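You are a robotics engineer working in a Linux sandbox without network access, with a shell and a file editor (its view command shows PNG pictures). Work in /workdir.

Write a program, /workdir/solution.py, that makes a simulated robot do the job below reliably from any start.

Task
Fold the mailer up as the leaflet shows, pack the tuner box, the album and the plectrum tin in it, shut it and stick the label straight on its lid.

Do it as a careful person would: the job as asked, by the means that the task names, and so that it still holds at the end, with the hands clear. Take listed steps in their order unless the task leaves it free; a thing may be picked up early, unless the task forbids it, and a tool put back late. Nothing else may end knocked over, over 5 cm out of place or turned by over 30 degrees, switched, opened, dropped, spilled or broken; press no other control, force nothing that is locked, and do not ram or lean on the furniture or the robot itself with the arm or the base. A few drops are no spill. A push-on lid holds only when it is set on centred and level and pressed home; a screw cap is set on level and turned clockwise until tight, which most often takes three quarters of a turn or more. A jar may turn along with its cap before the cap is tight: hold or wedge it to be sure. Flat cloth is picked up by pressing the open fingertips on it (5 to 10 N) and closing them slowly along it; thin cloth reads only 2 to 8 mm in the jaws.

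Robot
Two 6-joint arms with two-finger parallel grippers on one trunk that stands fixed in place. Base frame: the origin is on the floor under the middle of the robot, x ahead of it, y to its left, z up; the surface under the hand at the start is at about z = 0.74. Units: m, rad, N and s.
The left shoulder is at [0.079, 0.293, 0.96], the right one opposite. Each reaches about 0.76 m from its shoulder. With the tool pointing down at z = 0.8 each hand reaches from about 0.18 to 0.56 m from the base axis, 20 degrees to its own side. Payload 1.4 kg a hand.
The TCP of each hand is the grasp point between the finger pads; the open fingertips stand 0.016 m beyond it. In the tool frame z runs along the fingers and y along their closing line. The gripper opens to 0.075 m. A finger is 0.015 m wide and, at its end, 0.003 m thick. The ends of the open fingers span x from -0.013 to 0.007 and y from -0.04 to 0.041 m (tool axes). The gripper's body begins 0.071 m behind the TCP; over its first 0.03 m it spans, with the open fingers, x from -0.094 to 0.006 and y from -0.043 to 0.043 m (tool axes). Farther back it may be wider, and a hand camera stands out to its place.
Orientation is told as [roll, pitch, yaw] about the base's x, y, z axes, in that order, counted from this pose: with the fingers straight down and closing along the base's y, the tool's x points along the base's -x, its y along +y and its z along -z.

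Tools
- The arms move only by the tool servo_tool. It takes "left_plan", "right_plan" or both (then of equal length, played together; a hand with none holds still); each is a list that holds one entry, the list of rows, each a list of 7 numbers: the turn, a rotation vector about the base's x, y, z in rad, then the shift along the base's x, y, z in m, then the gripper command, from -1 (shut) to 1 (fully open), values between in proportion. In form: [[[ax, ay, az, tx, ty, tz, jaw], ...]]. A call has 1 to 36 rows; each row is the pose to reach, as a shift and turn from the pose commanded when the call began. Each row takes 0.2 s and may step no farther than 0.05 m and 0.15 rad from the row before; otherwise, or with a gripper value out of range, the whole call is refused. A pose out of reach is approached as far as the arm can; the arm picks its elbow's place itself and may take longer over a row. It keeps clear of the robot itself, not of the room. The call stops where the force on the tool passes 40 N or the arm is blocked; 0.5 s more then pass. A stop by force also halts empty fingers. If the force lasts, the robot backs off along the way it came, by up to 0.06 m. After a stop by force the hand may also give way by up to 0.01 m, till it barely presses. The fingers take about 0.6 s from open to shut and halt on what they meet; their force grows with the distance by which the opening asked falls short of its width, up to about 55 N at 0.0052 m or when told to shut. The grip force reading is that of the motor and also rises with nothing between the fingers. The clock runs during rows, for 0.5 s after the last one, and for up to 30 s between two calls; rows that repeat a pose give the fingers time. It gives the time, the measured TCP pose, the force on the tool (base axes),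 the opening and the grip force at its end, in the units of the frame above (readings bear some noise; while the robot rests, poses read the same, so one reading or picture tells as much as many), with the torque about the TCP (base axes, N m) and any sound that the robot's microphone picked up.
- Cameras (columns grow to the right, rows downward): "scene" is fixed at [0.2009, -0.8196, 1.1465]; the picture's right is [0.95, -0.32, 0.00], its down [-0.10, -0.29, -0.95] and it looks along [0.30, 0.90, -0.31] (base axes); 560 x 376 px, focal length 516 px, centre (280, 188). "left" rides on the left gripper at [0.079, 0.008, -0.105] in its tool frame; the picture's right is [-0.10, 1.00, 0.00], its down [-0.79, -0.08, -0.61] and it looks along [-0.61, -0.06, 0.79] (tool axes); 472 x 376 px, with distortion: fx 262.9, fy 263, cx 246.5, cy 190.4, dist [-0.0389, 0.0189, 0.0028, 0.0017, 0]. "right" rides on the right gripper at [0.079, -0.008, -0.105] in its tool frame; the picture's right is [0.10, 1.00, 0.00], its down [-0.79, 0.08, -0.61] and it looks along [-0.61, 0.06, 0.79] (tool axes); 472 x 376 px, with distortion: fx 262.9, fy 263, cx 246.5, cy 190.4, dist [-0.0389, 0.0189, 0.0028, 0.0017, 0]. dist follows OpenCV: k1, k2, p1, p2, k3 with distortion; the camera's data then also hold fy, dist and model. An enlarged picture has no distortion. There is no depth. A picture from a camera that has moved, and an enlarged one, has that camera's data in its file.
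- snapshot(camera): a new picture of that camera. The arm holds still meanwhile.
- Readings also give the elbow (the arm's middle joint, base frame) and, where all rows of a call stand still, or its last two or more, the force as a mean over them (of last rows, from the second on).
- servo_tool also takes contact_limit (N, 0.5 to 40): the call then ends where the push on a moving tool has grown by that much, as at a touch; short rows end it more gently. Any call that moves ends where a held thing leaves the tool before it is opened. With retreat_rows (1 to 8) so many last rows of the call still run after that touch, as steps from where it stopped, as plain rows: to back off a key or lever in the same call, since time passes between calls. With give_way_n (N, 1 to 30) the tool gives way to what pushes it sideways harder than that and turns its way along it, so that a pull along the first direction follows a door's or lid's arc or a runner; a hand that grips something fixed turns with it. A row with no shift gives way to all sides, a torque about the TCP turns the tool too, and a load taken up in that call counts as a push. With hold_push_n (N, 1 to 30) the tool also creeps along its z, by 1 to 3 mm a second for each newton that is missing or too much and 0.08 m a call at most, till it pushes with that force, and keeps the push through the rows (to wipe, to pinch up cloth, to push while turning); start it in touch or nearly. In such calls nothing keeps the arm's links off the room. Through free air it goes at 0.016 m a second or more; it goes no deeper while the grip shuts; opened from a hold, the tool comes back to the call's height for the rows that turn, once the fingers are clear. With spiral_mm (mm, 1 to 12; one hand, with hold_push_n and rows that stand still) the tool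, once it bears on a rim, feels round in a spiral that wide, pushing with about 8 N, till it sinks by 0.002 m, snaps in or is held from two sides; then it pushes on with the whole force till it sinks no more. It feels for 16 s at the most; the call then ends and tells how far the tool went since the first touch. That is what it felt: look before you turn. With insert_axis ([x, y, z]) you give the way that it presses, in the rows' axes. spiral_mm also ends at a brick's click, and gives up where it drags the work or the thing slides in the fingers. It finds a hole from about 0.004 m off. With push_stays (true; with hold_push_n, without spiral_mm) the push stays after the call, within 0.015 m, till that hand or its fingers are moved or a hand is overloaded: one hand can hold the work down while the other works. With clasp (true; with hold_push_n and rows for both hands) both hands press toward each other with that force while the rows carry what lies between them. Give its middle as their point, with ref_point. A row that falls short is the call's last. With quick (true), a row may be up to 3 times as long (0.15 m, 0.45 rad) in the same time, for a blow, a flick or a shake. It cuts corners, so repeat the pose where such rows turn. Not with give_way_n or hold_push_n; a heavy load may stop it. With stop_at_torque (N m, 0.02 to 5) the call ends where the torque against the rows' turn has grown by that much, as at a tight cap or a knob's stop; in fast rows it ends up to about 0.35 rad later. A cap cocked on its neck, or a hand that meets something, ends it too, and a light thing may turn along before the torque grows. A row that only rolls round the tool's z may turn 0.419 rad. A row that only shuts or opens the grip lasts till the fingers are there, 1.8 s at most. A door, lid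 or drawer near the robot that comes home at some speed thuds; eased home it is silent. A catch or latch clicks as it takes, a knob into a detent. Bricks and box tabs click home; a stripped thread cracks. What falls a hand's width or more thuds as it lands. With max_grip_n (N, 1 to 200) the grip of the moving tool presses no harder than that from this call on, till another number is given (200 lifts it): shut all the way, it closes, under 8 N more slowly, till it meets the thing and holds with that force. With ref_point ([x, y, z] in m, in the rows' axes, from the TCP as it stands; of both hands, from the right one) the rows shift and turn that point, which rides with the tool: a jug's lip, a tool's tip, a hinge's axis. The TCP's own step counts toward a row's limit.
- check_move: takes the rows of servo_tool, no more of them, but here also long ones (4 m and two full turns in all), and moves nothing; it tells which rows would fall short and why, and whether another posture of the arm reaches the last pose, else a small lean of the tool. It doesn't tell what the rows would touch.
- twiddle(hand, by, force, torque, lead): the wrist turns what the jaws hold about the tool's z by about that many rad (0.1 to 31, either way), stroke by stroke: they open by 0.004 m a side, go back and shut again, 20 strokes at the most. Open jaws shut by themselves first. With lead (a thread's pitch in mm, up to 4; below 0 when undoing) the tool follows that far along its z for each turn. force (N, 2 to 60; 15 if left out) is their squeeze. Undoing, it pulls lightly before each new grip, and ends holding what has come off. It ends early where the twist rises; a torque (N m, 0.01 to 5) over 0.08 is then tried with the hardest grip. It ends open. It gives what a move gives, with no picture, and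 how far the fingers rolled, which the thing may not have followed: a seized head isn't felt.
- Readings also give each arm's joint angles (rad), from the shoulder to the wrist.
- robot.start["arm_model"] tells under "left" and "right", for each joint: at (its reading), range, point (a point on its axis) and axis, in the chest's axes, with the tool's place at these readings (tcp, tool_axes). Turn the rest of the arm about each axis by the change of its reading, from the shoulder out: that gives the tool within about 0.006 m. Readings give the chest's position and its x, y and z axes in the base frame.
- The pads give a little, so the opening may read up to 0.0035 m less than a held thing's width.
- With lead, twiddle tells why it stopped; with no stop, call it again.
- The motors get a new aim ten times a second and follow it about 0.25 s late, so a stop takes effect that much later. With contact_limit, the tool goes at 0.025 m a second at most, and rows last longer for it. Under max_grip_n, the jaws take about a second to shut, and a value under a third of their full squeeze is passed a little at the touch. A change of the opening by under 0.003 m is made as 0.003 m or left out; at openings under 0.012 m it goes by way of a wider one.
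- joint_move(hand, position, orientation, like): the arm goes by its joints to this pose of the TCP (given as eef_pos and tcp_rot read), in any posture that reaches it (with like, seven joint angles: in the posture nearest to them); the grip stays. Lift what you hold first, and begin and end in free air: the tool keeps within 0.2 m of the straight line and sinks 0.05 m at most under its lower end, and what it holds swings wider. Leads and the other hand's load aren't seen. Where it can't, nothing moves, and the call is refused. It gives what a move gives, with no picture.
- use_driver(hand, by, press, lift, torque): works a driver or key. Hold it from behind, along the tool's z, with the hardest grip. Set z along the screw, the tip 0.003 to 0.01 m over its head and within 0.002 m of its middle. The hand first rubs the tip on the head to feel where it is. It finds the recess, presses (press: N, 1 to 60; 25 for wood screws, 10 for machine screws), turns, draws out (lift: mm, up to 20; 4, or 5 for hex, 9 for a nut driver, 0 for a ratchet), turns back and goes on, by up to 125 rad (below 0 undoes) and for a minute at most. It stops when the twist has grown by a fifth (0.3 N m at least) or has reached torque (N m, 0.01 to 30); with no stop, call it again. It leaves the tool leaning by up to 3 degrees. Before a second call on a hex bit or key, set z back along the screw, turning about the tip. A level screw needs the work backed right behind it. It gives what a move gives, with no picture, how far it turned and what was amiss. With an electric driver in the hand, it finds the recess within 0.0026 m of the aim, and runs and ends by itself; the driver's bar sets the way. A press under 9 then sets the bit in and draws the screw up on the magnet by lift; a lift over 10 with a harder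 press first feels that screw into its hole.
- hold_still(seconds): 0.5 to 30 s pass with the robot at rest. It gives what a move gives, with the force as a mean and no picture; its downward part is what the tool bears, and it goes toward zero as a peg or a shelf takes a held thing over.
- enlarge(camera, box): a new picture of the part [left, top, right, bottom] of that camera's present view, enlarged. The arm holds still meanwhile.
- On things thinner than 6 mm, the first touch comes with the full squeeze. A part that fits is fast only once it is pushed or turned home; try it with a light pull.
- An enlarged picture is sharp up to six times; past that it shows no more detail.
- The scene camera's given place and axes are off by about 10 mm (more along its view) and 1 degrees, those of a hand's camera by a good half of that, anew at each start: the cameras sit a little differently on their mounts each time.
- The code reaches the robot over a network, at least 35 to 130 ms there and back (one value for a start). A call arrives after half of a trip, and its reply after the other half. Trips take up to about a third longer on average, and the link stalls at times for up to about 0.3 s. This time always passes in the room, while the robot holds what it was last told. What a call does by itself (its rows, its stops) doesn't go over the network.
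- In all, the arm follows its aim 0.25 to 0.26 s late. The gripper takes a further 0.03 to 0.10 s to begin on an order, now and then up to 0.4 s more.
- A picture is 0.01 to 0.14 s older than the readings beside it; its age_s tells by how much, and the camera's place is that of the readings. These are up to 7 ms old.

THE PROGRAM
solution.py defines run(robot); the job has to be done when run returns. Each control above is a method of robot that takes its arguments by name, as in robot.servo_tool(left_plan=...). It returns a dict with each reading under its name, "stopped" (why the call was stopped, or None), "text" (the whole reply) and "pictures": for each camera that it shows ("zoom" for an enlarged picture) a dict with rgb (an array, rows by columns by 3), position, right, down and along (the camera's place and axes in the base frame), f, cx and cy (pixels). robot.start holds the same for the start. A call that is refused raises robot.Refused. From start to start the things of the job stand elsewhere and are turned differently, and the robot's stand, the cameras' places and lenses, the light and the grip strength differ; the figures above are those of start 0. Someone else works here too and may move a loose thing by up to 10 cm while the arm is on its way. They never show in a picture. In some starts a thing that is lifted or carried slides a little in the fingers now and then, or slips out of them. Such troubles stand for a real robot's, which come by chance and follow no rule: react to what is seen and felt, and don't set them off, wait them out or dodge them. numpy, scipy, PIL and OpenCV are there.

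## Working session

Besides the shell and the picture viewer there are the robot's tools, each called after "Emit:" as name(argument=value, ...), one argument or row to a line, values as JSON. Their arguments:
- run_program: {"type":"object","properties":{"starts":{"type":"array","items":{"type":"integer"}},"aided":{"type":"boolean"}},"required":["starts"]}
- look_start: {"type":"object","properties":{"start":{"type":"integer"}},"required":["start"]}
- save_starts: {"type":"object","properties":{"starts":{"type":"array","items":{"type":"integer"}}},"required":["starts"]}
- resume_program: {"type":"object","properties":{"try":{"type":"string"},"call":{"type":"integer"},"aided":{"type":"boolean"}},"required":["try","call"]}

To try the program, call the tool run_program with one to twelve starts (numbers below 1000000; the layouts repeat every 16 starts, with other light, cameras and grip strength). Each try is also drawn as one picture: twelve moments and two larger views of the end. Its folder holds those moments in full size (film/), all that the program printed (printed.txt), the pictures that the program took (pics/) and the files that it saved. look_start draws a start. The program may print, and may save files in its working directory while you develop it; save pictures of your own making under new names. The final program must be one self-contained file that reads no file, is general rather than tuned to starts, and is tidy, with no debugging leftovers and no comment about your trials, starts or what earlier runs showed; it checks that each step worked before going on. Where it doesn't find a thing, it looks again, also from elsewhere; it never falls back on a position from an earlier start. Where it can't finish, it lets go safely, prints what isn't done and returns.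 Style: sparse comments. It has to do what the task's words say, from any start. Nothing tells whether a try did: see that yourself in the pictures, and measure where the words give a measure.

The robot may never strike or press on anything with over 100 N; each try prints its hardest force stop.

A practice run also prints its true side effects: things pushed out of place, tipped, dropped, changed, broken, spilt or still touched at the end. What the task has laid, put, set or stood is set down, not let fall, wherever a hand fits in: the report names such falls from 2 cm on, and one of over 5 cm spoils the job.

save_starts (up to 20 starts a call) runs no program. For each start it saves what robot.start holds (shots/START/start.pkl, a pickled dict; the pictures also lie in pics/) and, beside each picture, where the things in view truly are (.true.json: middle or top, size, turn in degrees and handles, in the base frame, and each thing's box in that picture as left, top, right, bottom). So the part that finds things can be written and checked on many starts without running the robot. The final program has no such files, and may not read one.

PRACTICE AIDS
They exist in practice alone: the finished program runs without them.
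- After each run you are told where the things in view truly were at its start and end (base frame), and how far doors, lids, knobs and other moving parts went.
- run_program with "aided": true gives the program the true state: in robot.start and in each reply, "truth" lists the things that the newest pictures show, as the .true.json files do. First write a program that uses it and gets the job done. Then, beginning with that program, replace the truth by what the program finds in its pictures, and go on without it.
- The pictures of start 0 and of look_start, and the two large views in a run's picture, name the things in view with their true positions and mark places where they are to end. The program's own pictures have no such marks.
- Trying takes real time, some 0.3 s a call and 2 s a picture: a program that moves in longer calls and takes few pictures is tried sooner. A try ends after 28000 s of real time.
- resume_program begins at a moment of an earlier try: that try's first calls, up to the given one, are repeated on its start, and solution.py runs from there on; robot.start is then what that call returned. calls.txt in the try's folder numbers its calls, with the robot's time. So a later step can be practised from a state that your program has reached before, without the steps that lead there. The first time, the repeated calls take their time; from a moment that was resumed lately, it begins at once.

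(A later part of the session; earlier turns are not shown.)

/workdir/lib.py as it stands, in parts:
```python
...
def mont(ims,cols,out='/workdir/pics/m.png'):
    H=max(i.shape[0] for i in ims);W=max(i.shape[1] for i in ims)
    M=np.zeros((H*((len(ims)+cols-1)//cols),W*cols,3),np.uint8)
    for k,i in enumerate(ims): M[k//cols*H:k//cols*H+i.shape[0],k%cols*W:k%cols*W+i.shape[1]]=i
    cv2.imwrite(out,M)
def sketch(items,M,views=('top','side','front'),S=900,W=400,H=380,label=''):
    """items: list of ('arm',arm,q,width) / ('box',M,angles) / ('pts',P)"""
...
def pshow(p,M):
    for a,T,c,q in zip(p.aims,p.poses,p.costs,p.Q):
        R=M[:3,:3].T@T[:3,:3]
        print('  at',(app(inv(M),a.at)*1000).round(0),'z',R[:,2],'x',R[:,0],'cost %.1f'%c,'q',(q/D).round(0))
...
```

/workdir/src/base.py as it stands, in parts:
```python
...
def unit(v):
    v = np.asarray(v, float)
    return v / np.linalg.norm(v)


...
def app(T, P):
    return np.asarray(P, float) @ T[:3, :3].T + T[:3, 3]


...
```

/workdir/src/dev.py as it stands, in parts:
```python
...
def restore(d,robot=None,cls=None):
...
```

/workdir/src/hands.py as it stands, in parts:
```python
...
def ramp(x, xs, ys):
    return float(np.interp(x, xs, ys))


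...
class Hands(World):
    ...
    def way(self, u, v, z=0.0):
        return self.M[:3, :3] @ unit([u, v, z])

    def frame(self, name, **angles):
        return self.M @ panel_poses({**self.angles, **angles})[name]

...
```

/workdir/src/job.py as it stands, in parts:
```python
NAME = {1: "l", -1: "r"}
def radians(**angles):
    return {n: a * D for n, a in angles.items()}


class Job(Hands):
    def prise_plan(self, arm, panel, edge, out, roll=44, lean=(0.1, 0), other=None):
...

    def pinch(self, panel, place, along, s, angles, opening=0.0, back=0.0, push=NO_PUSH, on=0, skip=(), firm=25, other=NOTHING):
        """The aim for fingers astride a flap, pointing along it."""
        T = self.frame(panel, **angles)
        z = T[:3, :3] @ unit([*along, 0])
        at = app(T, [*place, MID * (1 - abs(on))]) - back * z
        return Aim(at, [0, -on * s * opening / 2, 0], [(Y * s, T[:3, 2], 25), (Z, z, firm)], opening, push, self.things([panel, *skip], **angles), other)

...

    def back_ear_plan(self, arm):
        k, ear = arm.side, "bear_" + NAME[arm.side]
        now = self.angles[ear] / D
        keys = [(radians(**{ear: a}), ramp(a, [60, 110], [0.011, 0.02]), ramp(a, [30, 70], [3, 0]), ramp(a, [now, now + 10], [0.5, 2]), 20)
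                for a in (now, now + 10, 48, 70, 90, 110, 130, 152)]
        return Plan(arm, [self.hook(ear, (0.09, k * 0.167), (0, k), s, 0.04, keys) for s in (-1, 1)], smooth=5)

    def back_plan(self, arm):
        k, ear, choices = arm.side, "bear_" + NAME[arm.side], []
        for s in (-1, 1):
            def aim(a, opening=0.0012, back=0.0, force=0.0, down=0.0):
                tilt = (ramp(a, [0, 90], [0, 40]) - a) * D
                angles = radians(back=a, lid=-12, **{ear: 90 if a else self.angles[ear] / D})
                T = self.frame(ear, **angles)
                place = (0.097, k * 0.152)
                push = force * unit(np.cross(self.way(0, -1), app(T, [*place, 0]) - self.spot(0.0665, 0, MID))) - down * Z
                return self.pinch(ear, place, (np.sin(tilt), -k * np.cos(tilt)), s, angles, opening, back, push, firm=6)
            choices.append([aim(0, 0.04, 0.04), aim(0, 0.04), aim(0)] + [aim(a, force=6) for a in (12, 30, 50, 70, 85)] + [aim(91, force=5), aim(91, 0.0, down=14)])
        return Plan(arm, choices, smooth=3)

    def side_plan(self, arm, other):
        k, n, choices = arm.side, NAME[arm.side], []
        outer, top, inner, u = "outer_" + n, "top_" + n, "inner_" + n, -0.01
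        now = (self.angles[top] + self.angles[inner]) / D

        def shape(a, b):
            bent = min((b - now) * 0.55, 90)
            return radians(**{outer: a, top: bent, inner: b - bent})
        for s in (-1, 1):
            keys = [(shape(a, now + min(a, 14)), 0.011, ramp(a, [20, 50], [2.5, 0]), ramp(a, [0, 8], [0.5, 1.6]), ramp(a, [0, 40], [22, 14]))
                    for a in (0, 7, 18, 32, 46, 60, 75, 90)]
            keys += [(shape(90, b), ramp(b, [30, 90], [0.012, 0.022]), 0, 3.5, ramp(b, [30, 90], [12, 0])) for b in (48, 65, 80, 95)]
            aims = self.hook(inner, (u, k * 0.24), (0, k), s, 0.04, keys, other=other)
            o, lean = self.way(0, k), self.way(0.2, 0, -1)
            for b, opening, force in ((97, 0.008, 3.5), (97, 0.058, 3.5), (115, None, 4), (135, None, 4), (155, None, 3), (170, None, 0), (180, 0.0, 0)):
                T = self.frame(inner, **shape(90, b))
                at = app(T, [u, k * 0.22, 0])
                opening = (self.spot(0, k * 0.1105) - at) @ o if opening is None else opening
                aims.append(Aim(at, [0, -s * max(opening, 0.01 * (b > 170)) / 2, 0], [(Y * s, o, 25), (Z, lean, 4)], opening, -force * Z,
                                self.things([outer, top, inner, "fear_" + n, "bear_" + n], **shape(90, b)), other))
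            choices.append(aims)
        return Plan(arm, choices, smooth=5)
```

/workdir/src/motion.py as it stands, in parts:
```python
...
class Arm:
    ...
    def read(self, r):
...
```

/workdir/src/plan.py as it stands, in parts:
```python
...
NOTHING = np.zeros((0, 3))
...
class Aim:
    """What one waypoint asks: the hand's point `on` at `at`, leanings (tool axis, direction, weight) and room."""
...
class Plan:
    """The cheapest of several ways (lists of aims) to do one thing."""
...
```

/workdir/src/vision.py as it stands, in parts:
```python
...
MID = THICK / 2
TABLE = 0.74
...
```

```bash
cd /workdir && cat exp/e22.py exp/e24.py exp/e25.py; cat mk.sh last.sh lib.py lay.py; cat runs/036_start3/log.txt | grep -v travel
```

```text
def run(robot):
    b=begin(robot); L,R=b.left,b.right
    q=b.prise_plan(L,'front',(-0.129,0.06),(-1,0),22)
    for k in range(2):
        b.take_edge(q); b.move({L:b.roll_edge(q)},hold=3); mshow(b,L,'roll'); b.leave_edge(L); cheat(b); tshow(b)
    p=b.front_plan(); log(np.round(p.costs))
    h=b.plan_hold(R,[(0.03,-0.02)],b.things(front=90*D),p.swept(slice(0,11)),b.way(-1,0)*5); log(p.cost,h.cost)
    P=b.approach(p); b.hold(h); save(b,'held')
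    b.land(L,P[1]); mshow(b,L,'land')
    T=shift(P[2],b.way(1,0)*0.002); T[2,3]=L.at[2,3]-0.002
    b.move({L:Way(T,speed=0.004)}); mshow(b,L,'in'); zoom(b,(-0.12,0.05,0.01),0.08)
    steps(b,p,[2,3,4,5,[6,7],8],'hook',speed=0.006); peek(b); assert b.angles['front']>0.8
    steps(b,p,[9,10],'grasp'); b.move({L:Way()},hold=3); peek(b)
    b.lift_off(R,h.poses[0]); b.park(R)
    steps(b,p,[11,12,13,14,15],'over',speed=0.005); peek(b,(-0.05,0,0.03),0.4); save(b,'over')
    b.robot.hold_still(seconds=10); tshow(b)
    steps(b,p,[[14,13,12],11],'back',speed=0.008)
    b.move({L:Way(opening=0.035,push=NO_PUSH)},hold=3); b.move({L:Way(shift(L.goal,-0.06*L.goal[:3,2]))}); peek(b); save(b,'front'); assert b.angles['front']>1
    p=b.front_ear_plan(L)
    h=b.plan_hold(R,[(0.045,-0.03),(0.045,-0.06),(0.045,-0.09)],b.things(),p.swept(),b.way(0,1)*2); log(np.round(p.costs),h.cost,h.choice)
    b.approach(p); b.hold(h)
    steps(b,p,[1,2],'grasp'); b.move({L:Way()},hold=3); peek(b)
    steps(b,p,[[3,4],[5,6],[7,8],9],'roll'); peek(b,(-0.05,0.05,0.03),0.4)
    b.robot.hold_still(seconds=3)
    steps(b,p,[[8,7,6]],'roll'); b.move({L:Way(opening=0.03)},hold=3); steps(b,p,[10],'off',speed=0.02); peek(b); save(b,'fear')
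def run(robot):
    b=begin(robot); L,R=b.left,b.right
    P={a:b.front_ear_plan(a) for a in (L,R)}
    for a in (L,R):
        b.approach(P[a]); steps(b,P[a],[1],'down')
    for a in (L,R): steps(b,P[a],[2],'grasp')
    b.move({L:Way()},hold=2)
    for a in (L,R):
        steps(b,P[a],[range(3,10)],'roll'); b.robot.hold_still(seconds=3); tshow(b)
        steps(b,P[a],[[8,7,6]],'back')
    b.move({a:Way(opening=0.02) for a in (L,R)},hold=2)
    b.move({a:Way(P[a].poses[10]) for a in (L,R)}); peek(b); save(b,'fears')
    for a in (L,R):
        b.park(b.other(a))
        b.prise(a,'bear_'+NAME[a.side],(0.09,a.side*0.167),(0,a.side)); cheat(b)
        b.prise(a,'inner_'+NAME[a.side],(0.0,a.side*0.24),(0,a.side)); cheat(b); tshow(b)
    b.park(R); peek(b); save(b,'prised')
    for a in (L,R):
        k=a.side; p=b.back_ear_plan(a); o=b.other(a)
        h=b.plan_hold(o,[(0.04,-k*0.05),(0.04,-k*0.08),(0.09,-k*0.06)],b.things(),p.swept(),b.way(0,k)*2); log(np.round(p.costs),h.cost,h.choice)
        b.approach(p); b.hold(h)
        steps(b,p,[1,2,3,[4,5],[6,7],8,9],'ear',speed=0.006); peek(b,(0.05,k*0.05,0.03),0.4)
        b.robot.hold_still(seconds=2); tshow(b)
        steps(b,p,[[8,7,6,5]],'off',loaded=False); b.move({a:Way(shift(a.goal,0.04*Z))}); b.lift_off(o,h.poses[0]); b.park(o,a); peek(b); save(b,'bear%d'%k)
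def run(robot):
    b=begin(robot); L,R=b.left,b.right; b.angles['bear_l']=86*D
    p=b.back_ear_plan(R); now=b.angles['bear_r']; b.angles['bear_r']=86*D; q=b.back_plan(R); b.angles['bear_r']=now
    th=np.vstack([b.things(back=a*D) for a in (0,45,70,90)])
    h=b.plan_hold(L,[(0,0.04),(0,0.06)],th,np.vstack([p.swept(),q.swept()]),b.way(1,0)*3)
    b.approach(p); b.hold(h)
    steps(b,p,[1,2,range(3,10)],'ear',speed=0.006); b.robot.hold_still(seconds=3); zoom(b,(0.05,-0.05,0.03),0.5)
    steps(b,p,[[8,7,6,5]],'off',loaded=False); b.move({R:Way(shift(R.goal,0.04*Z))}); b.angles['bear_r']=86*D; save(b,'bears')
    b.approach(q); steps(b,q,[1,2],'grasp'); b.move({R:Way()},hold=2); peek(b)
    steps(b,q,[3,4,5,6,7,8,9],'swing',speed=0.005); peek(b); assert b.angles['back']>1.3
    b.lift_off(L,h.poses[0]); b.angles['back']=91*D; save(b,'back'); 
    s=b.side_plan(L,b.occupied(R)); log(np.round(s.costs)); b.approach(s); peek(b)
    for ks in ([1,2,[3,4],[5,6],[7,8],9],[10,11,12,13],[14,15,16,17],[18,19,20]):
        steps(b,s,ks,'side',speed=0.005); zoom(b,(0,0.08,0.05),0.3)
    save(b,'side')
#!/bin/bash
# mk.sh exp.py [runs/NNN_startS/name.state]
cd /workdir; cat $(cat srcs) $1 > solution.py
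if [ -n "$2" ]; then python3 -c "
import base64,zlib,pickle,sys
d=open('$2','rb').read(); print('STATE=',repr(base64.b64encode(zlib.compress(d)).decode())); print('resume at call',pickle.loads(d)['n'],file=sys.stderr)" >> solution.py; fi
python3 -m py_compile /workdir/solution.py
#!/bin/bash
# last.sh cols scale [pattern] : log and montage of the newest run
R=${R:-$(ls -dt /workdir/runs/*/ | head -1)}; echo $R; [ -z "$Q" ] && cut -c1-${W:-260} $R/log.txt | tail -${N:-60}; tail -5 $R/printed.txt | cut -c1-300
python3 /workdir/mont.py /workdir/pics/m.png ${1:-3} ${2:-0.8} $(ls $R/pics/*.png | grep -v /000_ | grep -E "${3:-.}" | tail -${K:-12})
import pickle,glob,os,sys,json,time
for _n in open('/workdir/srcs').read().split(): exec(open('/workdir/'+_n).read())
np.set_printoptions(suppress=True,linewidth=200,precision=2)
def log(*a): print(*a)
def draw(view,C,angles,sc=1):
    im=cv2.resize(view.rgb[:,:,::-1],None,fx=sc,fy=sc,interpolation=cv2.INTER_CUBIC)
    n,at,px,nm=visible_edges(view,C,angles)
    for p in px: cv2.circle(im,tuple(np.round((p+0.5)*sc-0.5).astype(int).tolist()),1,(255,0,0),-1)
    return im
def mont(ims,cols,out='/workdir/pics/m.png'):
    H=max(i.shape[0] for i in ims);W=max(i.shape[1] for i in ims)
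    M=np.zeros((H*((len(ims)+cols-1)//cols),W*cols,3),np.uint8)
    for k,i in enumerate(ims): M[k//cols*H:k//cols*H+i.shape[0],k%cols*W:k%cols*W+i.shape[1]]=i
    cv2.imwrite(out,M)
def sketch(items,M,views=('top','side','front'),S=900,W=400,H=380,label=''):
    """items: list of ('arm',arm,q,width) / ('box',M,angles) / ('pts',P)"""
    out=[]
    for vw in views:
        A={'top':np.array([[0,-1,0],[-1,0,0]]),'side':np.array([[1,0,0],[0,0,-1]]),'front':np.array([[0,-1,0],[0,0,-1]])}[vw]
        c={'top':[0.04,0,0],'side':[0.03,0,0.16],'front':[0,0,0.16]}[vw]
        im=np.full((H,W,3),255,np.uint8)
        px=lambda P:np.round(((app(inv(M),P)-c)@A.T*S+[W/2,H/2])*16).astype(np.int32)
        for it in items:
            if it[0]=='box':
                for n,T in panel_poses(it[2]).items():
                    o=PANELS[n][3]; cv2.polylines(im,[px(app(it[1]@T,np.c_[o,0*o[:,0]+MID]))],True,(0,140,200),1,cv2.LINE_AA,4)
            elif it[0]=='pts':
                for p in px(it[1]): cv2.circle(im,tuple((p//16).tolist()),0,(90,90,90),-1)
            else:
                h,l=it[1].solids(it[2],it[3])
                for s in h+l[2:]: cv2.polylines(im,[cv2.convexHull(px(s))],True,(200,0,0) if it[1].side>0 else (0,130,0),1,cv2.LINE_AA,4)
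        cv2.putText(im,label,(3,14),0,0.45,(0,0,0)); cv2.rectangle(im,(0,0),(W-1,H-1),(150,150,150)); out.append(im)
    return out
def offline(start=3):
    class Rb: pass
    r=Rb(); r.start=pickle.load(open(f'/workdir/shots/{start}/start.pkl','rb'))
    return globals().get('Job',World)(r)
def pshow(p,M):
    for a,T,c,q in zip(p.aims,p.poses,p.costs,p.Q):
        R=M[:3,:3].T@T[:3,:3]
        print('  at',(app(inv(M),a.at)*1000).round(0),'z',R[:,2],'x',R[:,0],'cost %.1f'%c,'q',(q/D).round(0))
def shot(path):
    d=pickle.load(open(path,'rb')); b=restore(d['state']); cam=d['kw']['camera']
    class Rb:
        def snapshot(s,**k): return {'pictures':{0:d['pic']}}
        enlarge=snapshot
    b.robot=Rb(); v=b.picture(cam); v.truth=d['truth']; return b,v
from lib import *
def layout(s):
    T={}
    for f in glob.glob(f'/workdir/shots/{s}/pics/*.true.json'):
        for t in json.load(open(f))['things']: T[t['name']]=t
    return T
def setup(s,b=None):
    b=b or offline(s); T=layout(s); b.G=np.eye(4); cheat(b,list(T.values())); return b
if __name__=='__main__':
    ims=[]
    for s in range(16):
        b=setup(s); im=np.full((270,400,3),255,np.uint8)
        px=lambda P:np.round((np.c_[-P[:,1],-P[:,0]]*380+[200,320])*16).astype(np.int32)
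        for n,T in panel_poses({}).items():
            o=PANELS[n][3]; cv2.polylines(im,[px(app(b.M@T,np.c_[o,0*o[:,0]]))],True,(0,140,200),1,cv2.LINE_AA,4)
        for n,it in b.items.items(): cv2.polylines(im,[cv2.convexHull(px(it.corners()))],True,(0,130,0),1,cv2.LINE_AA,4)
        if len(b.fixed):
            for p in px(b.fixed): cv2.circle(im,tuple((p//16).tolist()),0,(90,90,90),-1)
            cv2.polylines(im,[cv2.convexHull(px(Block(b.label,[0.076,0.114,0.001]).corners()))],True,(0,0,255),1,cv2.LINE_AA,4)
        cv2.line(im,(0,320-57),(400,320-57),(0,0,0)); cv2.line(im,(200,250),(200,270),(0,0,0))
        cv2.putText(im,str(s),(3,14),0,0.45,(0,0,0)); cv2.rectangle(im,(0,0),(399,269),(150,150,150)); ims.append(im)
    mont(ims,4)
   sight right 0.91 [ 1.7 -2.9 -1. ]
234 ('ear', 1) r goal [  98.8 -154.7   12.4] at [  96.2 -154.7    9.9] rot [-0.1  0.7  0.4] F [-1.3 -1.5  1.9] w 0.04 {'bear_r': 11.8, 'fear_l': 86.8, 'front': 82.7, 'inner_r': 16.9, 'bear_l': 83.5}
235 ('ear', 2) r goal [  98.5 -145.7   12.7] at [ 101.4 -143.6   12.5] rot [ 0.5 -0.9 -0.1] F [-1.8 -4.3  2. ] w 0.0403 {'bear_r': 14.0}
236 ('ear', range(3, 10)) r goal [ 92.  -52.2  27.3] at [ 93.1 -47.8  25.7] rot [ 1.  -0.2 -0.2] F [-2.9 -3.6  0.9] w 0.04 {'bear_r': 157.1}
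    238  {} ([0.347, -0.009, 0.741], -93.0, 0)
239 ('off', [8, 7, 6, 5]) r goal [  96.4 -107.7   52.9] at [  92.1 -109.3   48.8] rot [-0.4  0.6  0.3] F [ 2.6  1.5 -0.6] w 0.04 {'bear_r': 90.6}
== saved bears call 240 t 436.3
   sight right 0.76 [ 3.9  0.5 -1.7]
245 ('grasp', 1) r goal [ 100.8 -107.5   46.7] at [  97.7 -110.    43.1] rot [-0.7  0.4  0.5] F [ 0.4 -0.9  1.4] w 0.04 {}
246 ('grasp', 2) r goal [ 100.8 -107.5   46.7] at [  98.3 -106.9   42. ] rot [ 0.2  0.7 -0.4] F [3.5 2.  0.8] w 0.0022 {'bear_r': 85.9, 'back': 1.3}
    248  {} ([0.347, -0.009, 0.741], -93.0, 0)
249 ('swing', 3) r goal [  89.4 -104.3   52.1] at [  88.3 -105.3   45.4] rot [ 0.1  0.3 -1.5] F [ 8.   0.6 -3.4] w 0.0022 {'bear_r': 90.0, 'back': 7.2}
250 ('swing', 4) r goal [  72.2 -104.3   55.7] at [  75.3 -108.2   48.1] rot [-0.4 -0.2 -3.3] F [10.2  1.4 -3.2] w 0.0022 {'bear_r': 90.9, 'back': 13.2, 'fear_r': 87.7}
251 ('swing', 5) r goal [  52.9 -104.3   53.4] at [  64.3 -108.9   50.1] rot [ 0.1 -1.7 -4. ] F [ 9.7  0.2 -1.9] w 0.0022 {'back': 20.9}
252 ('swing', 6) r goal [  35.6 -104.3   44.5] at [  57.2 -108.2   51. ] rot [ 0.5 -4.5 -4.2] F [ 9.5 -2.   2.8] w 0.0022 {'back': 27.5}
253 ('swing', 7) r goal [  25.4 -104.2   34.3] at [  55.8 -106.8   50.2] rot [ 1.1 -6.6 -4.8] F [ 4.8 -4.2 15.1] w 0.0022 {'back': 28.5}
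254 ('swing', 8) r goal [  21.8 -104.1   29. ] at [  52.8 -105.3   49.4] rot [ 0.4 -7.  -4.6] F [ 2.4 -3.9 18.5] w 0.0022 {'bear_r': 94.2, 'back': 31.9}
255 ('swing', 9) r goal [  21.3 -104.1   30.3] at [  55.2 -102.2   51.1] rot [ 1.3 -7.7 -5. ] F [-0.4 -4.1 23.6] w 0.0022 {'bear_r': 96.6}
    256  {} ([0.339, -0.01, 0.741], -98.0, 0)
```

```bash
cd /workdir && python3 lay.py && python3 -c "
import json,glob
t=json.load(open(glob.glob('shots/3/pics/*scene.true.json')[0]))['things']
for x in t: print({k:v for k,v in x.items() if k!='box'})" | cut -c1-260 | head -30
```

```text
{'name': 'mailer', 'centre': [0.364, -0.008, 0.741], 'size': [0.216, 0.133, 0.003], 'yaw': -90.0, 'tilt': 0, 'foot_top_z': [0.74, 0.743]}
{'name': 'tuner box', 'centre': [0.432, 0.293, 0.749], 'size': [0.07, 0.048, 0.018], 'yaw': 22.0, 'tilt': 0, 'foot_top_z': [0.74, 0.758]}
{'name': 'mailer inside', 'top': [0.368, -0.008, 0.743], 'size': [0.172, 0.106], 'yaw': -90.0}
{'name': 'album', 'centre': [0.573, 0.24, 0.748], 'size': [0.085, 0.04, 0.016], 'yaw': 86.0, 'tilt': 0, 'foot_top_z': [0.74, 0.756]}
{'name': 'plectrum tin', 'centre': [0.256, 0.31, 0.748], 'size': [0.06, 0.045, 0.016], 'yaw': -111.0, 'tilt': 0, 'foot_top_z': [0.74, 0.756]}
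{'name': 'label', 'centre': [0.484, -0.266, 0.815], 'size': [0.076, 0.114, 0.0], 'yaw': -97.0, 'tilt': 0, 'foot_top_z': [0.814, 0.816]}
{'name': 'mailer front wall', 'centre': [0.266, -0.007, 0.741], 'moves': 'turns', 'axis': [0.01, 1.0, 0.0], 'pivot': [0.297, -0.007, 0.741], 'now': 0.0, 'shut_open': [90.0, 0.0]}
{'name': 'mailer right front ear', 'centre': [0.266, -0.142, 0.741], 'handles': [[0.27, -0.167, 0.741]], 'moves': 'turns', 'axis': [-1.0, 0.01, 0.0], 'pivot': [0.264, -0.112, 0.741], 'now': -0.0, 'shut_open': [90.0, 0.0]}
{'name': 'mailer left inner wall', 'centre': [0.365, 0.201, 0.741], 'handles': [[0.365, 0.224, 0.741]], 'moves': 'turns', 'axis': [1.0, -0.01, 0.0], 'pivot': [0.365, 0.17, 0.741], 'now': 0.0, 'shut_open': [90.0, 0.0]}
{'name': 'mailer right outer wall', 'centre': [0.362, -0.148, 0.741], 'moves': 'turns', 'axis': [-1.0, 0.01, 0.0], 'pivot': [0.363, -0.116, 0.741], 'now': 0.0, 'shut_open': [90.0, 0.0]}
{'name': 'mailer left wall top', 'centre': [0.365, 0.167, 0.741], 'moves': 'turns', 'axis': [1.0, -0.01, 0.0], 'pivot': [0.365, 0.163, 0.741], 'now': 0.0, 'shut_open': [90.0, 0.0]}
{'name': 'mailer right wall top', 'centre': [0.362, -0.183, 0.741], 'moves': 'turns', 'axis': [-1.0, 0.01, 0.0], 'pivot': [0.362, -0.179, 0.741], 'now': 0.0, 'shut_open': [90.0, 0.0]}
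{'name': 'mailer left outer wall', 'centre': [0.365, 0.132, 0.741], 'moves': 'turns', 'axis': [1.0, -0.01, 0.0], 'pivot': [0.364, 0.1, 0.741], 'now': 0.0, 'shut_open': [90.0, 0.0]}
{'name': 'mailer left front ear', 'centre': [0.268, 0.128, 0.741], 'handles': [[0.272, 0.152, 0.741]], 'moves': 'turns', 'axis': [1.0, -0.01, 0.0], 'pivot': [0.266, 0.098, 0.741], 'now': -0.0, 'shut_open': [90.0, 0.0]}
{'name': 'mailer right inner wall', 'centre': [0.362, -0.217, 0.741], 'handles': [[0.362, -0.24, 0.741]], 'moves': 'turns', 'axis': [-1.0, 0.01, 0.0], 'pivot': [0.362, -0.186, 0.741], 'now': 0.0, 'shut_open': [90.0, 0.0]}
{'name': 'mailer back wall', 'centre': [0.462, -0.009, 0.741], 'moves': 'turns', 'axis': [-0.01, -1.0, 0.0], 'pivot': [0.43, -0.008, 0.741], 'now': -0.0, 'shut_open': [90.0, 0.0]}
```

View /workdir/pics/m.png

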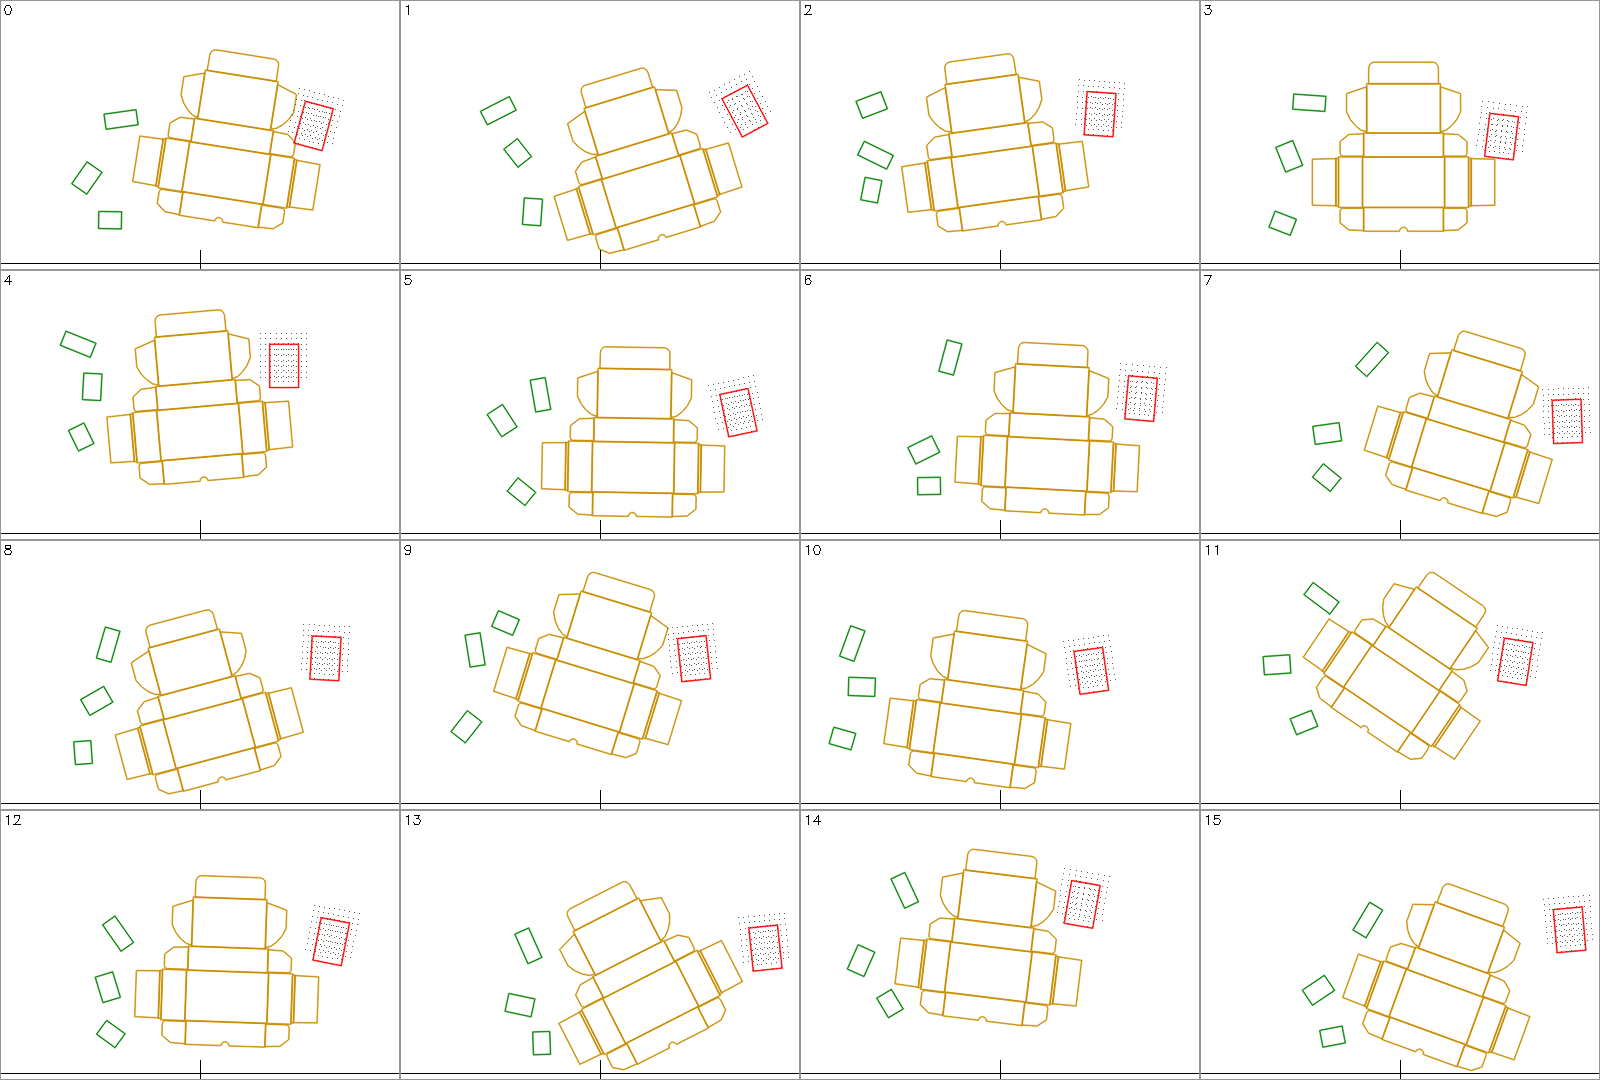

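```bash
cd /workdir
python3 - <<'E'
s=open('src/job.py').read()
a=s.index('    def back_ear_plan'); b=s.index('    def side_plan')
new='''    def back_plan(self, arm):
        """Slides a finger under a lid wing, swings lid and back wall up, takes the wing and bends them over."""
        k, wing, choices = arm.side, "wing_" + NAME[arm.side], []
        now = self.angles[wing] / D
        for s in (-1, 1):
            def aim(a, place, slant, dip=0.0, opening=0.024, across=3.0, along=0.0, w=now + 6, on=1):
                angles = radians(back=a, lid=-min(a / 2, 7), **{wing: w})
                push = self.frame("back", **angles)[:3, :3] @ [-along, 0, across]
                return self.pinch(wing, (place[0], k * place[1]), (np.sin(slant * D), -k * np.cos(slant * D)), s, angles, opening,
                                  push=push, on=on, firm=6, dip=dip * D)
            under = aim(0, (0.168, 0.127), 45, 26, across=0, w=now)
            under.at[2] = TABLE
            aims = [Aim(under.at + self.way(-1, k) * 0.028 + up * Z, under.on, under.leans, under.opening, things=self.things(), touch=not up)
                    for up in (0.035, 0)] + [under]
            aims += [aim(*key) for key in ((6, (0.17, 0.124), 45, 20), (14, (0.172, 0.121), 42, 12), (26, (0.175, 0.118), 30, 6), (40, (0.178, 0.115), 12),
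                                           (55, (0.178, 0.113), -8), (68, (0.178, 0.111), -22), (82, (0.178, 0.11), -32))]
            aims += [aim(a, (0.178, 0.11), -32, 0, 0.0, 2.2, ramp(a, [90, 145], [8, 3.5]), ramp(a, [82, 145], [now, -12]), 0) for a in (82, 97, 112, 125, 136, 146)]
            choices.append(aims)
        return Plan(arm, choices, smooth=4)

    def back_ear_plan(self, arm):
        """Pushes a back ear round with the shut fingertips."""
        k, ear = arm.side, "bear_" + NAME[arm.side]
        now, aims = self.angles[ear] / D, []
        for a, away, up in ((now, 0.014, 0.03), (now, 0.014, 0), (now, 0, 0), *[(a, 0, 0) for a in (25, 50, 75, 100, 120, 138, 155) if a > now + 10]):
            angles = radians(**{ear: a})
            T = self.frame(ear, **angles)
            n, out = T[:3, 2], k * T[:3, 1]
            aims.append(Aim(app(T, [0.1, k * 0.146, -0.004 - away]) + up * unit(Z + out), leans=[(Z, unit(0.35 * n - Z), 2)], push=n * 1.6 * (not away),
                            things=self.things(**angles), touch=not away, room=0.008))
        return Plan(arm, [aims], smooth=3)

'''
s=s[:a]+new+s[b:]
s=s.replace('''firm=25, other=NOTHING):
        """The aim for fingers astride a flap, pointing along it."""
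        T = self.frame(panel, **angles)
        z = T[:3, :3] @ unit([*along, 0])
        at = app(T, [*place, MID * (1 - abs(on))]) - back * z
        return Aim(at, [0, -on * s * opening / 2, 0], [(Y * s, T[:3, 2], 25), (Z, z, firm)]''','''firm=25, other=NOTHING, dip=0.0):
        """The aim for fingers astride a flap, pointing along it or dipping under it."""
        T = self.frame(panel, **angles)
        z = T[:3, :3] @ unit([*along, 0])
        z, normal = z * np.cos(dip) - T[:3, 2] * np.sin(dip), T[:3, 2] * np.cos(dip) + z * np.sin(dip)
        at = app(T, [*place, MID * (1 - abs(on)) - 0.02 * np.sin(dip)]) - back * z
        return Aim(at, [0, -on * s * opening / 2, 0], [(Y * s, normal, 25), (Z, z, firm)]''')
open('src/job.py','w').write(s)
E
cat > t1.py <<'E'
from lib import *
b=restore(pickle.load(open('runs/035_start3/fears.state','rb'))); L,R=b.left,b.right
print({k:round(v/D) for k,v in b.angles.items() if abs(v)>0.01}, b.M[:3,3])
t=time.time()
q=b.prise_plan(L,'wing_l',(0.2,0.15),(0,1),other=NOTHING); pshow(q,b.M)
b.angles['wing_l']=17*D
p=b.back_plan(L); pshow(p,b.M); print(time.time()-t)
ims=[]
for k in (2,5,9,15):
    a=[0,0,0,6,14,26,40,55,68,82,82,97,112,125,136,146][k]
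    ims+=sketch([('arm',L,p.Q[k],p.aims[k].opening),('box',b.M,{**b.angles,'back':a*D,'lid':-min(a/2,7)*D})],b.M,label=str(k),S=700)
mont(ims,3)
b.angles.update(back=85*D,wing_l=0)
for a in (L,R):
    e=b.back_ear_plan(a); pshow(e,b.M)
E
python3 t1.py
```

```text
{'front': 83, 'fear_r': 88, 'fear_l': 87, 'bear_r': 1} [ 0.33 -0.01  0.74]
  at [200.  80.  33.] z [ 0.26 -0.04 -0.96] x [-0.97 -0.01 -0.26] cost 0.3 q [23. 61. 55. 48. 93. 18.]
  at [200.  80.   3.] z [ 0.25 -0.03 -0.97] x [-0.97 -0.01 -0.25] cost 0.3 q [23. 65. 55. 46. 93. 18.]
  at [200.  80.   3.] z [ 0.41  0.34 -0.85] x [-0.91  0.15 -0.38] cost 2.1 q [ 32.  65.  54.  46. 119.  19.]
  at [200.  80.   3.] z [ 0.57  0.56 -0.6 ] x [-0.82  0.39 -0.41] cost 6.5 q [ 40.  69.  54.  43. 142.  14.]
  at [148. 148.  35.] z [ 0.64 -0.48 -0.6 ] x [-0.7  -0.68 -0.21] cost 0.0 q [  9.  37. 126. -32.  65.  54.]
  at [148. 148.  -0.] z [ 0.62 -0.49 -0.61] x [-0.72 -0.67 -0.2 ] cost 0.0 q [  9.  44. 124. -36.  64.  53.]
  at [168. 129.  -0.] z [ 0.64 -0.48 -0.6 ] x [-0.71 -0.68 -0.21] cost 0.0 q [ 12.  47. 119. -35.  66.  56.]
  at [169. 125.  13.] z [ 0.65 -0.52 -0.55] x [-0.74 -0.62 -0.28] cost 0.2 q [ 12.  46. 120. -38.  64.  51.]
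  at [169. 121.  26.] z [ 0.6  -0.67 -0.44] x [-0.8  -0.52 -0.29] cost 0.8 q [  9.  48. 119. -42.  51.  48.]
  at [165. 118.  49.] z [ 0.48 -0.81 -0.33] x [-0.84 -0.33 -0.42] cost 1.0 q [  6.  48. 115. -41.  37.  36.]
  at [152. 114.  73.] z [ 0.33 -0.91 -0.26] x [-0.8  -0.13 -0.59] cost 0.2 q [  6.  46. 112. -31.  25.  19.]
  at [131. 112.  92.] z [ 0.26 -0.92 -0.3 ] x [-0.68  0.04 -0.73] cost 0.3 q [  7.  38. 115. -17.  25.  -2.]
  at [110. 110. 104.] z [ 0.23 -0.89 -0.39] x [-0.55  0.21 -0.81] cost 0.9 q [  9.  30. 117.  -4.  29. -20.]
  at [ 84. 110. 112.] z [ 0.22 -0.83 -0.51] x [-0.4   0.4  -0.82] cost 0.5 q [ 13.  21. 122.   4.  37. -34.]
  at [ 84. 109. 112.] z [ 0.17 -0.87 -0.47] x [-0.35  0.39 -0.85] cost 0.9 q [ 10.  26. 117.   9.  32. -42.]
  at [ 57. 110. 113.] z [ 0.16 -0.87 -0.47] x [-0.08  0.47 -0.88] cost 0.2 q [ 12.  19. 127.   5.  33. -57.]
  at [ 30. 110. 107.] z [ 0.17 -0.87 -0.47] x [ 0.2   0.5  -0.85] cost 0.1 q [ 13.  13. 139.  -3.  34. -70.]
  at [  8. 110.  96.] z [ 0.18 -0.88 -0.44] x [ 0.43  0.47 -0.77] cost 0.2 q [ 13.  11. 148. -13.  32. -82.]
  at [ -8. 110.  84.] z [ 0.15 -0.9  -0.41] x [ 0.62  0.4  -0.68] cost 1.1 q [ 12.  14. 153. -20.  29. -96.]
  at [-21. 110.  71.] z [ 0.11 -0.92 -0.38] x [ 0.75  0.33 -0.57] cost 3.1 q [  11.   19.  156.  -23.   26. -111.]
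2.3804211616516113
  at [ 88. 167.  54.] z [-0.22 -0.18 -0.96] x [ 0.16 -0.98  0.15] cost 0.2 q [ 11.  45.  85.  62.  78. 103.]
  at [ 89. 146.  33.] z [-0.22 -0.24 -0.94] x [ 0.17 -0.96  0.21] cost 0.3 q [ 12.  48.  86.  57.  74. 104.]
  at [ 75. 146.  34.] z [-0.24 -0.29 -0.93] x [ 0.25 -0.94  0.23] cost 0.4 q [ 11.  46.  91.  56.  72. 107.]
  at [ 57. 144.  36.] z [-0.26 -0.44 -0.86] x [ 0.39 -0.86  0.32] cost 0.4 q [  8.  45.  97.  53.  63. 110.]
  at [ 42. 136.  37.] z [-0.08 -0.33 -0.94] x [ 0.03 -0.94  0.33] cost 0.1 q [ 13.  34. 111.  36.  70.  99.]
  at [ 31. 121.  38.] z [-0.05 -0.42 -0.91] x [ 0.15 -0.9   0.41] cost 0.1 q [ 13.  32. 118.  29.  65. 107.]
  at [ 28. 103.  38.] z [ 0.06 -0.33 -0.94] x [ 0.03 -0.94  0.33] cost 0.0 q [ 19.  27. 124.  20.  72. 108.]
  at [31. 89. 38.] z [ 0.14 -0.28 -0.95] x [-0.03 -0.96  0.28] cost 0.0 q [ 24.  26. 126.  16.  77. 110.]
  at [38. 78. 38.] z [ 0.22 -0.24 -0.95] x [-0.06 -0.97  0.23] cost 0.0 q [ 27.  25. 127.  11.  82. 111.]
  at [47. 70. 37.] z [ 0.31 -0.2  -0.93] x [-0.07 -0.98  0.19] cost 0.0 q [ 30.  25. 129.   5.  87. 114.]
  at [  88. -167.   54.] z [-0.43  0.18 -0.89] x [-0.15 -0.98 -0.13] cost 0.2 q [ 15.  54.  69.  78.  71. -66.]
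  at [  88. -146.   33.] z [-0.42  0.22 -0.88] x [-0.16 -0.97 -0.16] cost 0.2 q [ 17.  57.  68.  74.  69. -65.]
  at [  74. -146.   34.] z [-0.47  0.31 -0.82] x [-0.33 -0.93 -0.16] cost 2.0 q [ 15.  58.  69.  76.  63. -59.]
  at [  57. -144.   36.] z [-0.38  0.53 -0.76] x [-0.62 -0.75 -0.22] cost 9.7 q [ 10.  50.  86.  61.  52. -47.]
  at [  42. -136.   37.] z [ 0.16 -0.06 -0.98] x [ 0.16 -0.98  0.08] cost 1.8 q [ 38.  28. 117.  30.  99. -58.]
  at [  31. -121.   38.] z [ 0.1   0.1  -0.99] x [ 0.15 -0.99 -0.08] cost 0.5 q [ 36.  25. 120.  28.  90. -58.]
  at [  28. -103.   38.] z [ 0.06  0.2  -0.98] x [ 0.09 -0.98 -0.19] cost 0.2 q [ 35.  25. 119.  26.  84. -55.]
  at [ 31. -89.  38.] z [ 0.11  0.21 -0.97] x [ 0.13 -0.97 -0.2 ] cost 0.0 q [ 37.  25. 120.  23.  85. -54.]
  at [ 38. -78.  38.] z [ 0.17  0.2  -0.96] x [ 0.16 -0.97 -0.18] cost 0.0 q [ 39.  25. 120.  20.  89. -54.]
  at [ 47. -70.  37.] z [ 0.23  0.19 -0.95] x [ 0.18 -0.97 -0.15] cost 0.0 q [ 41.  26. 119.  17.  92. -54.]
```

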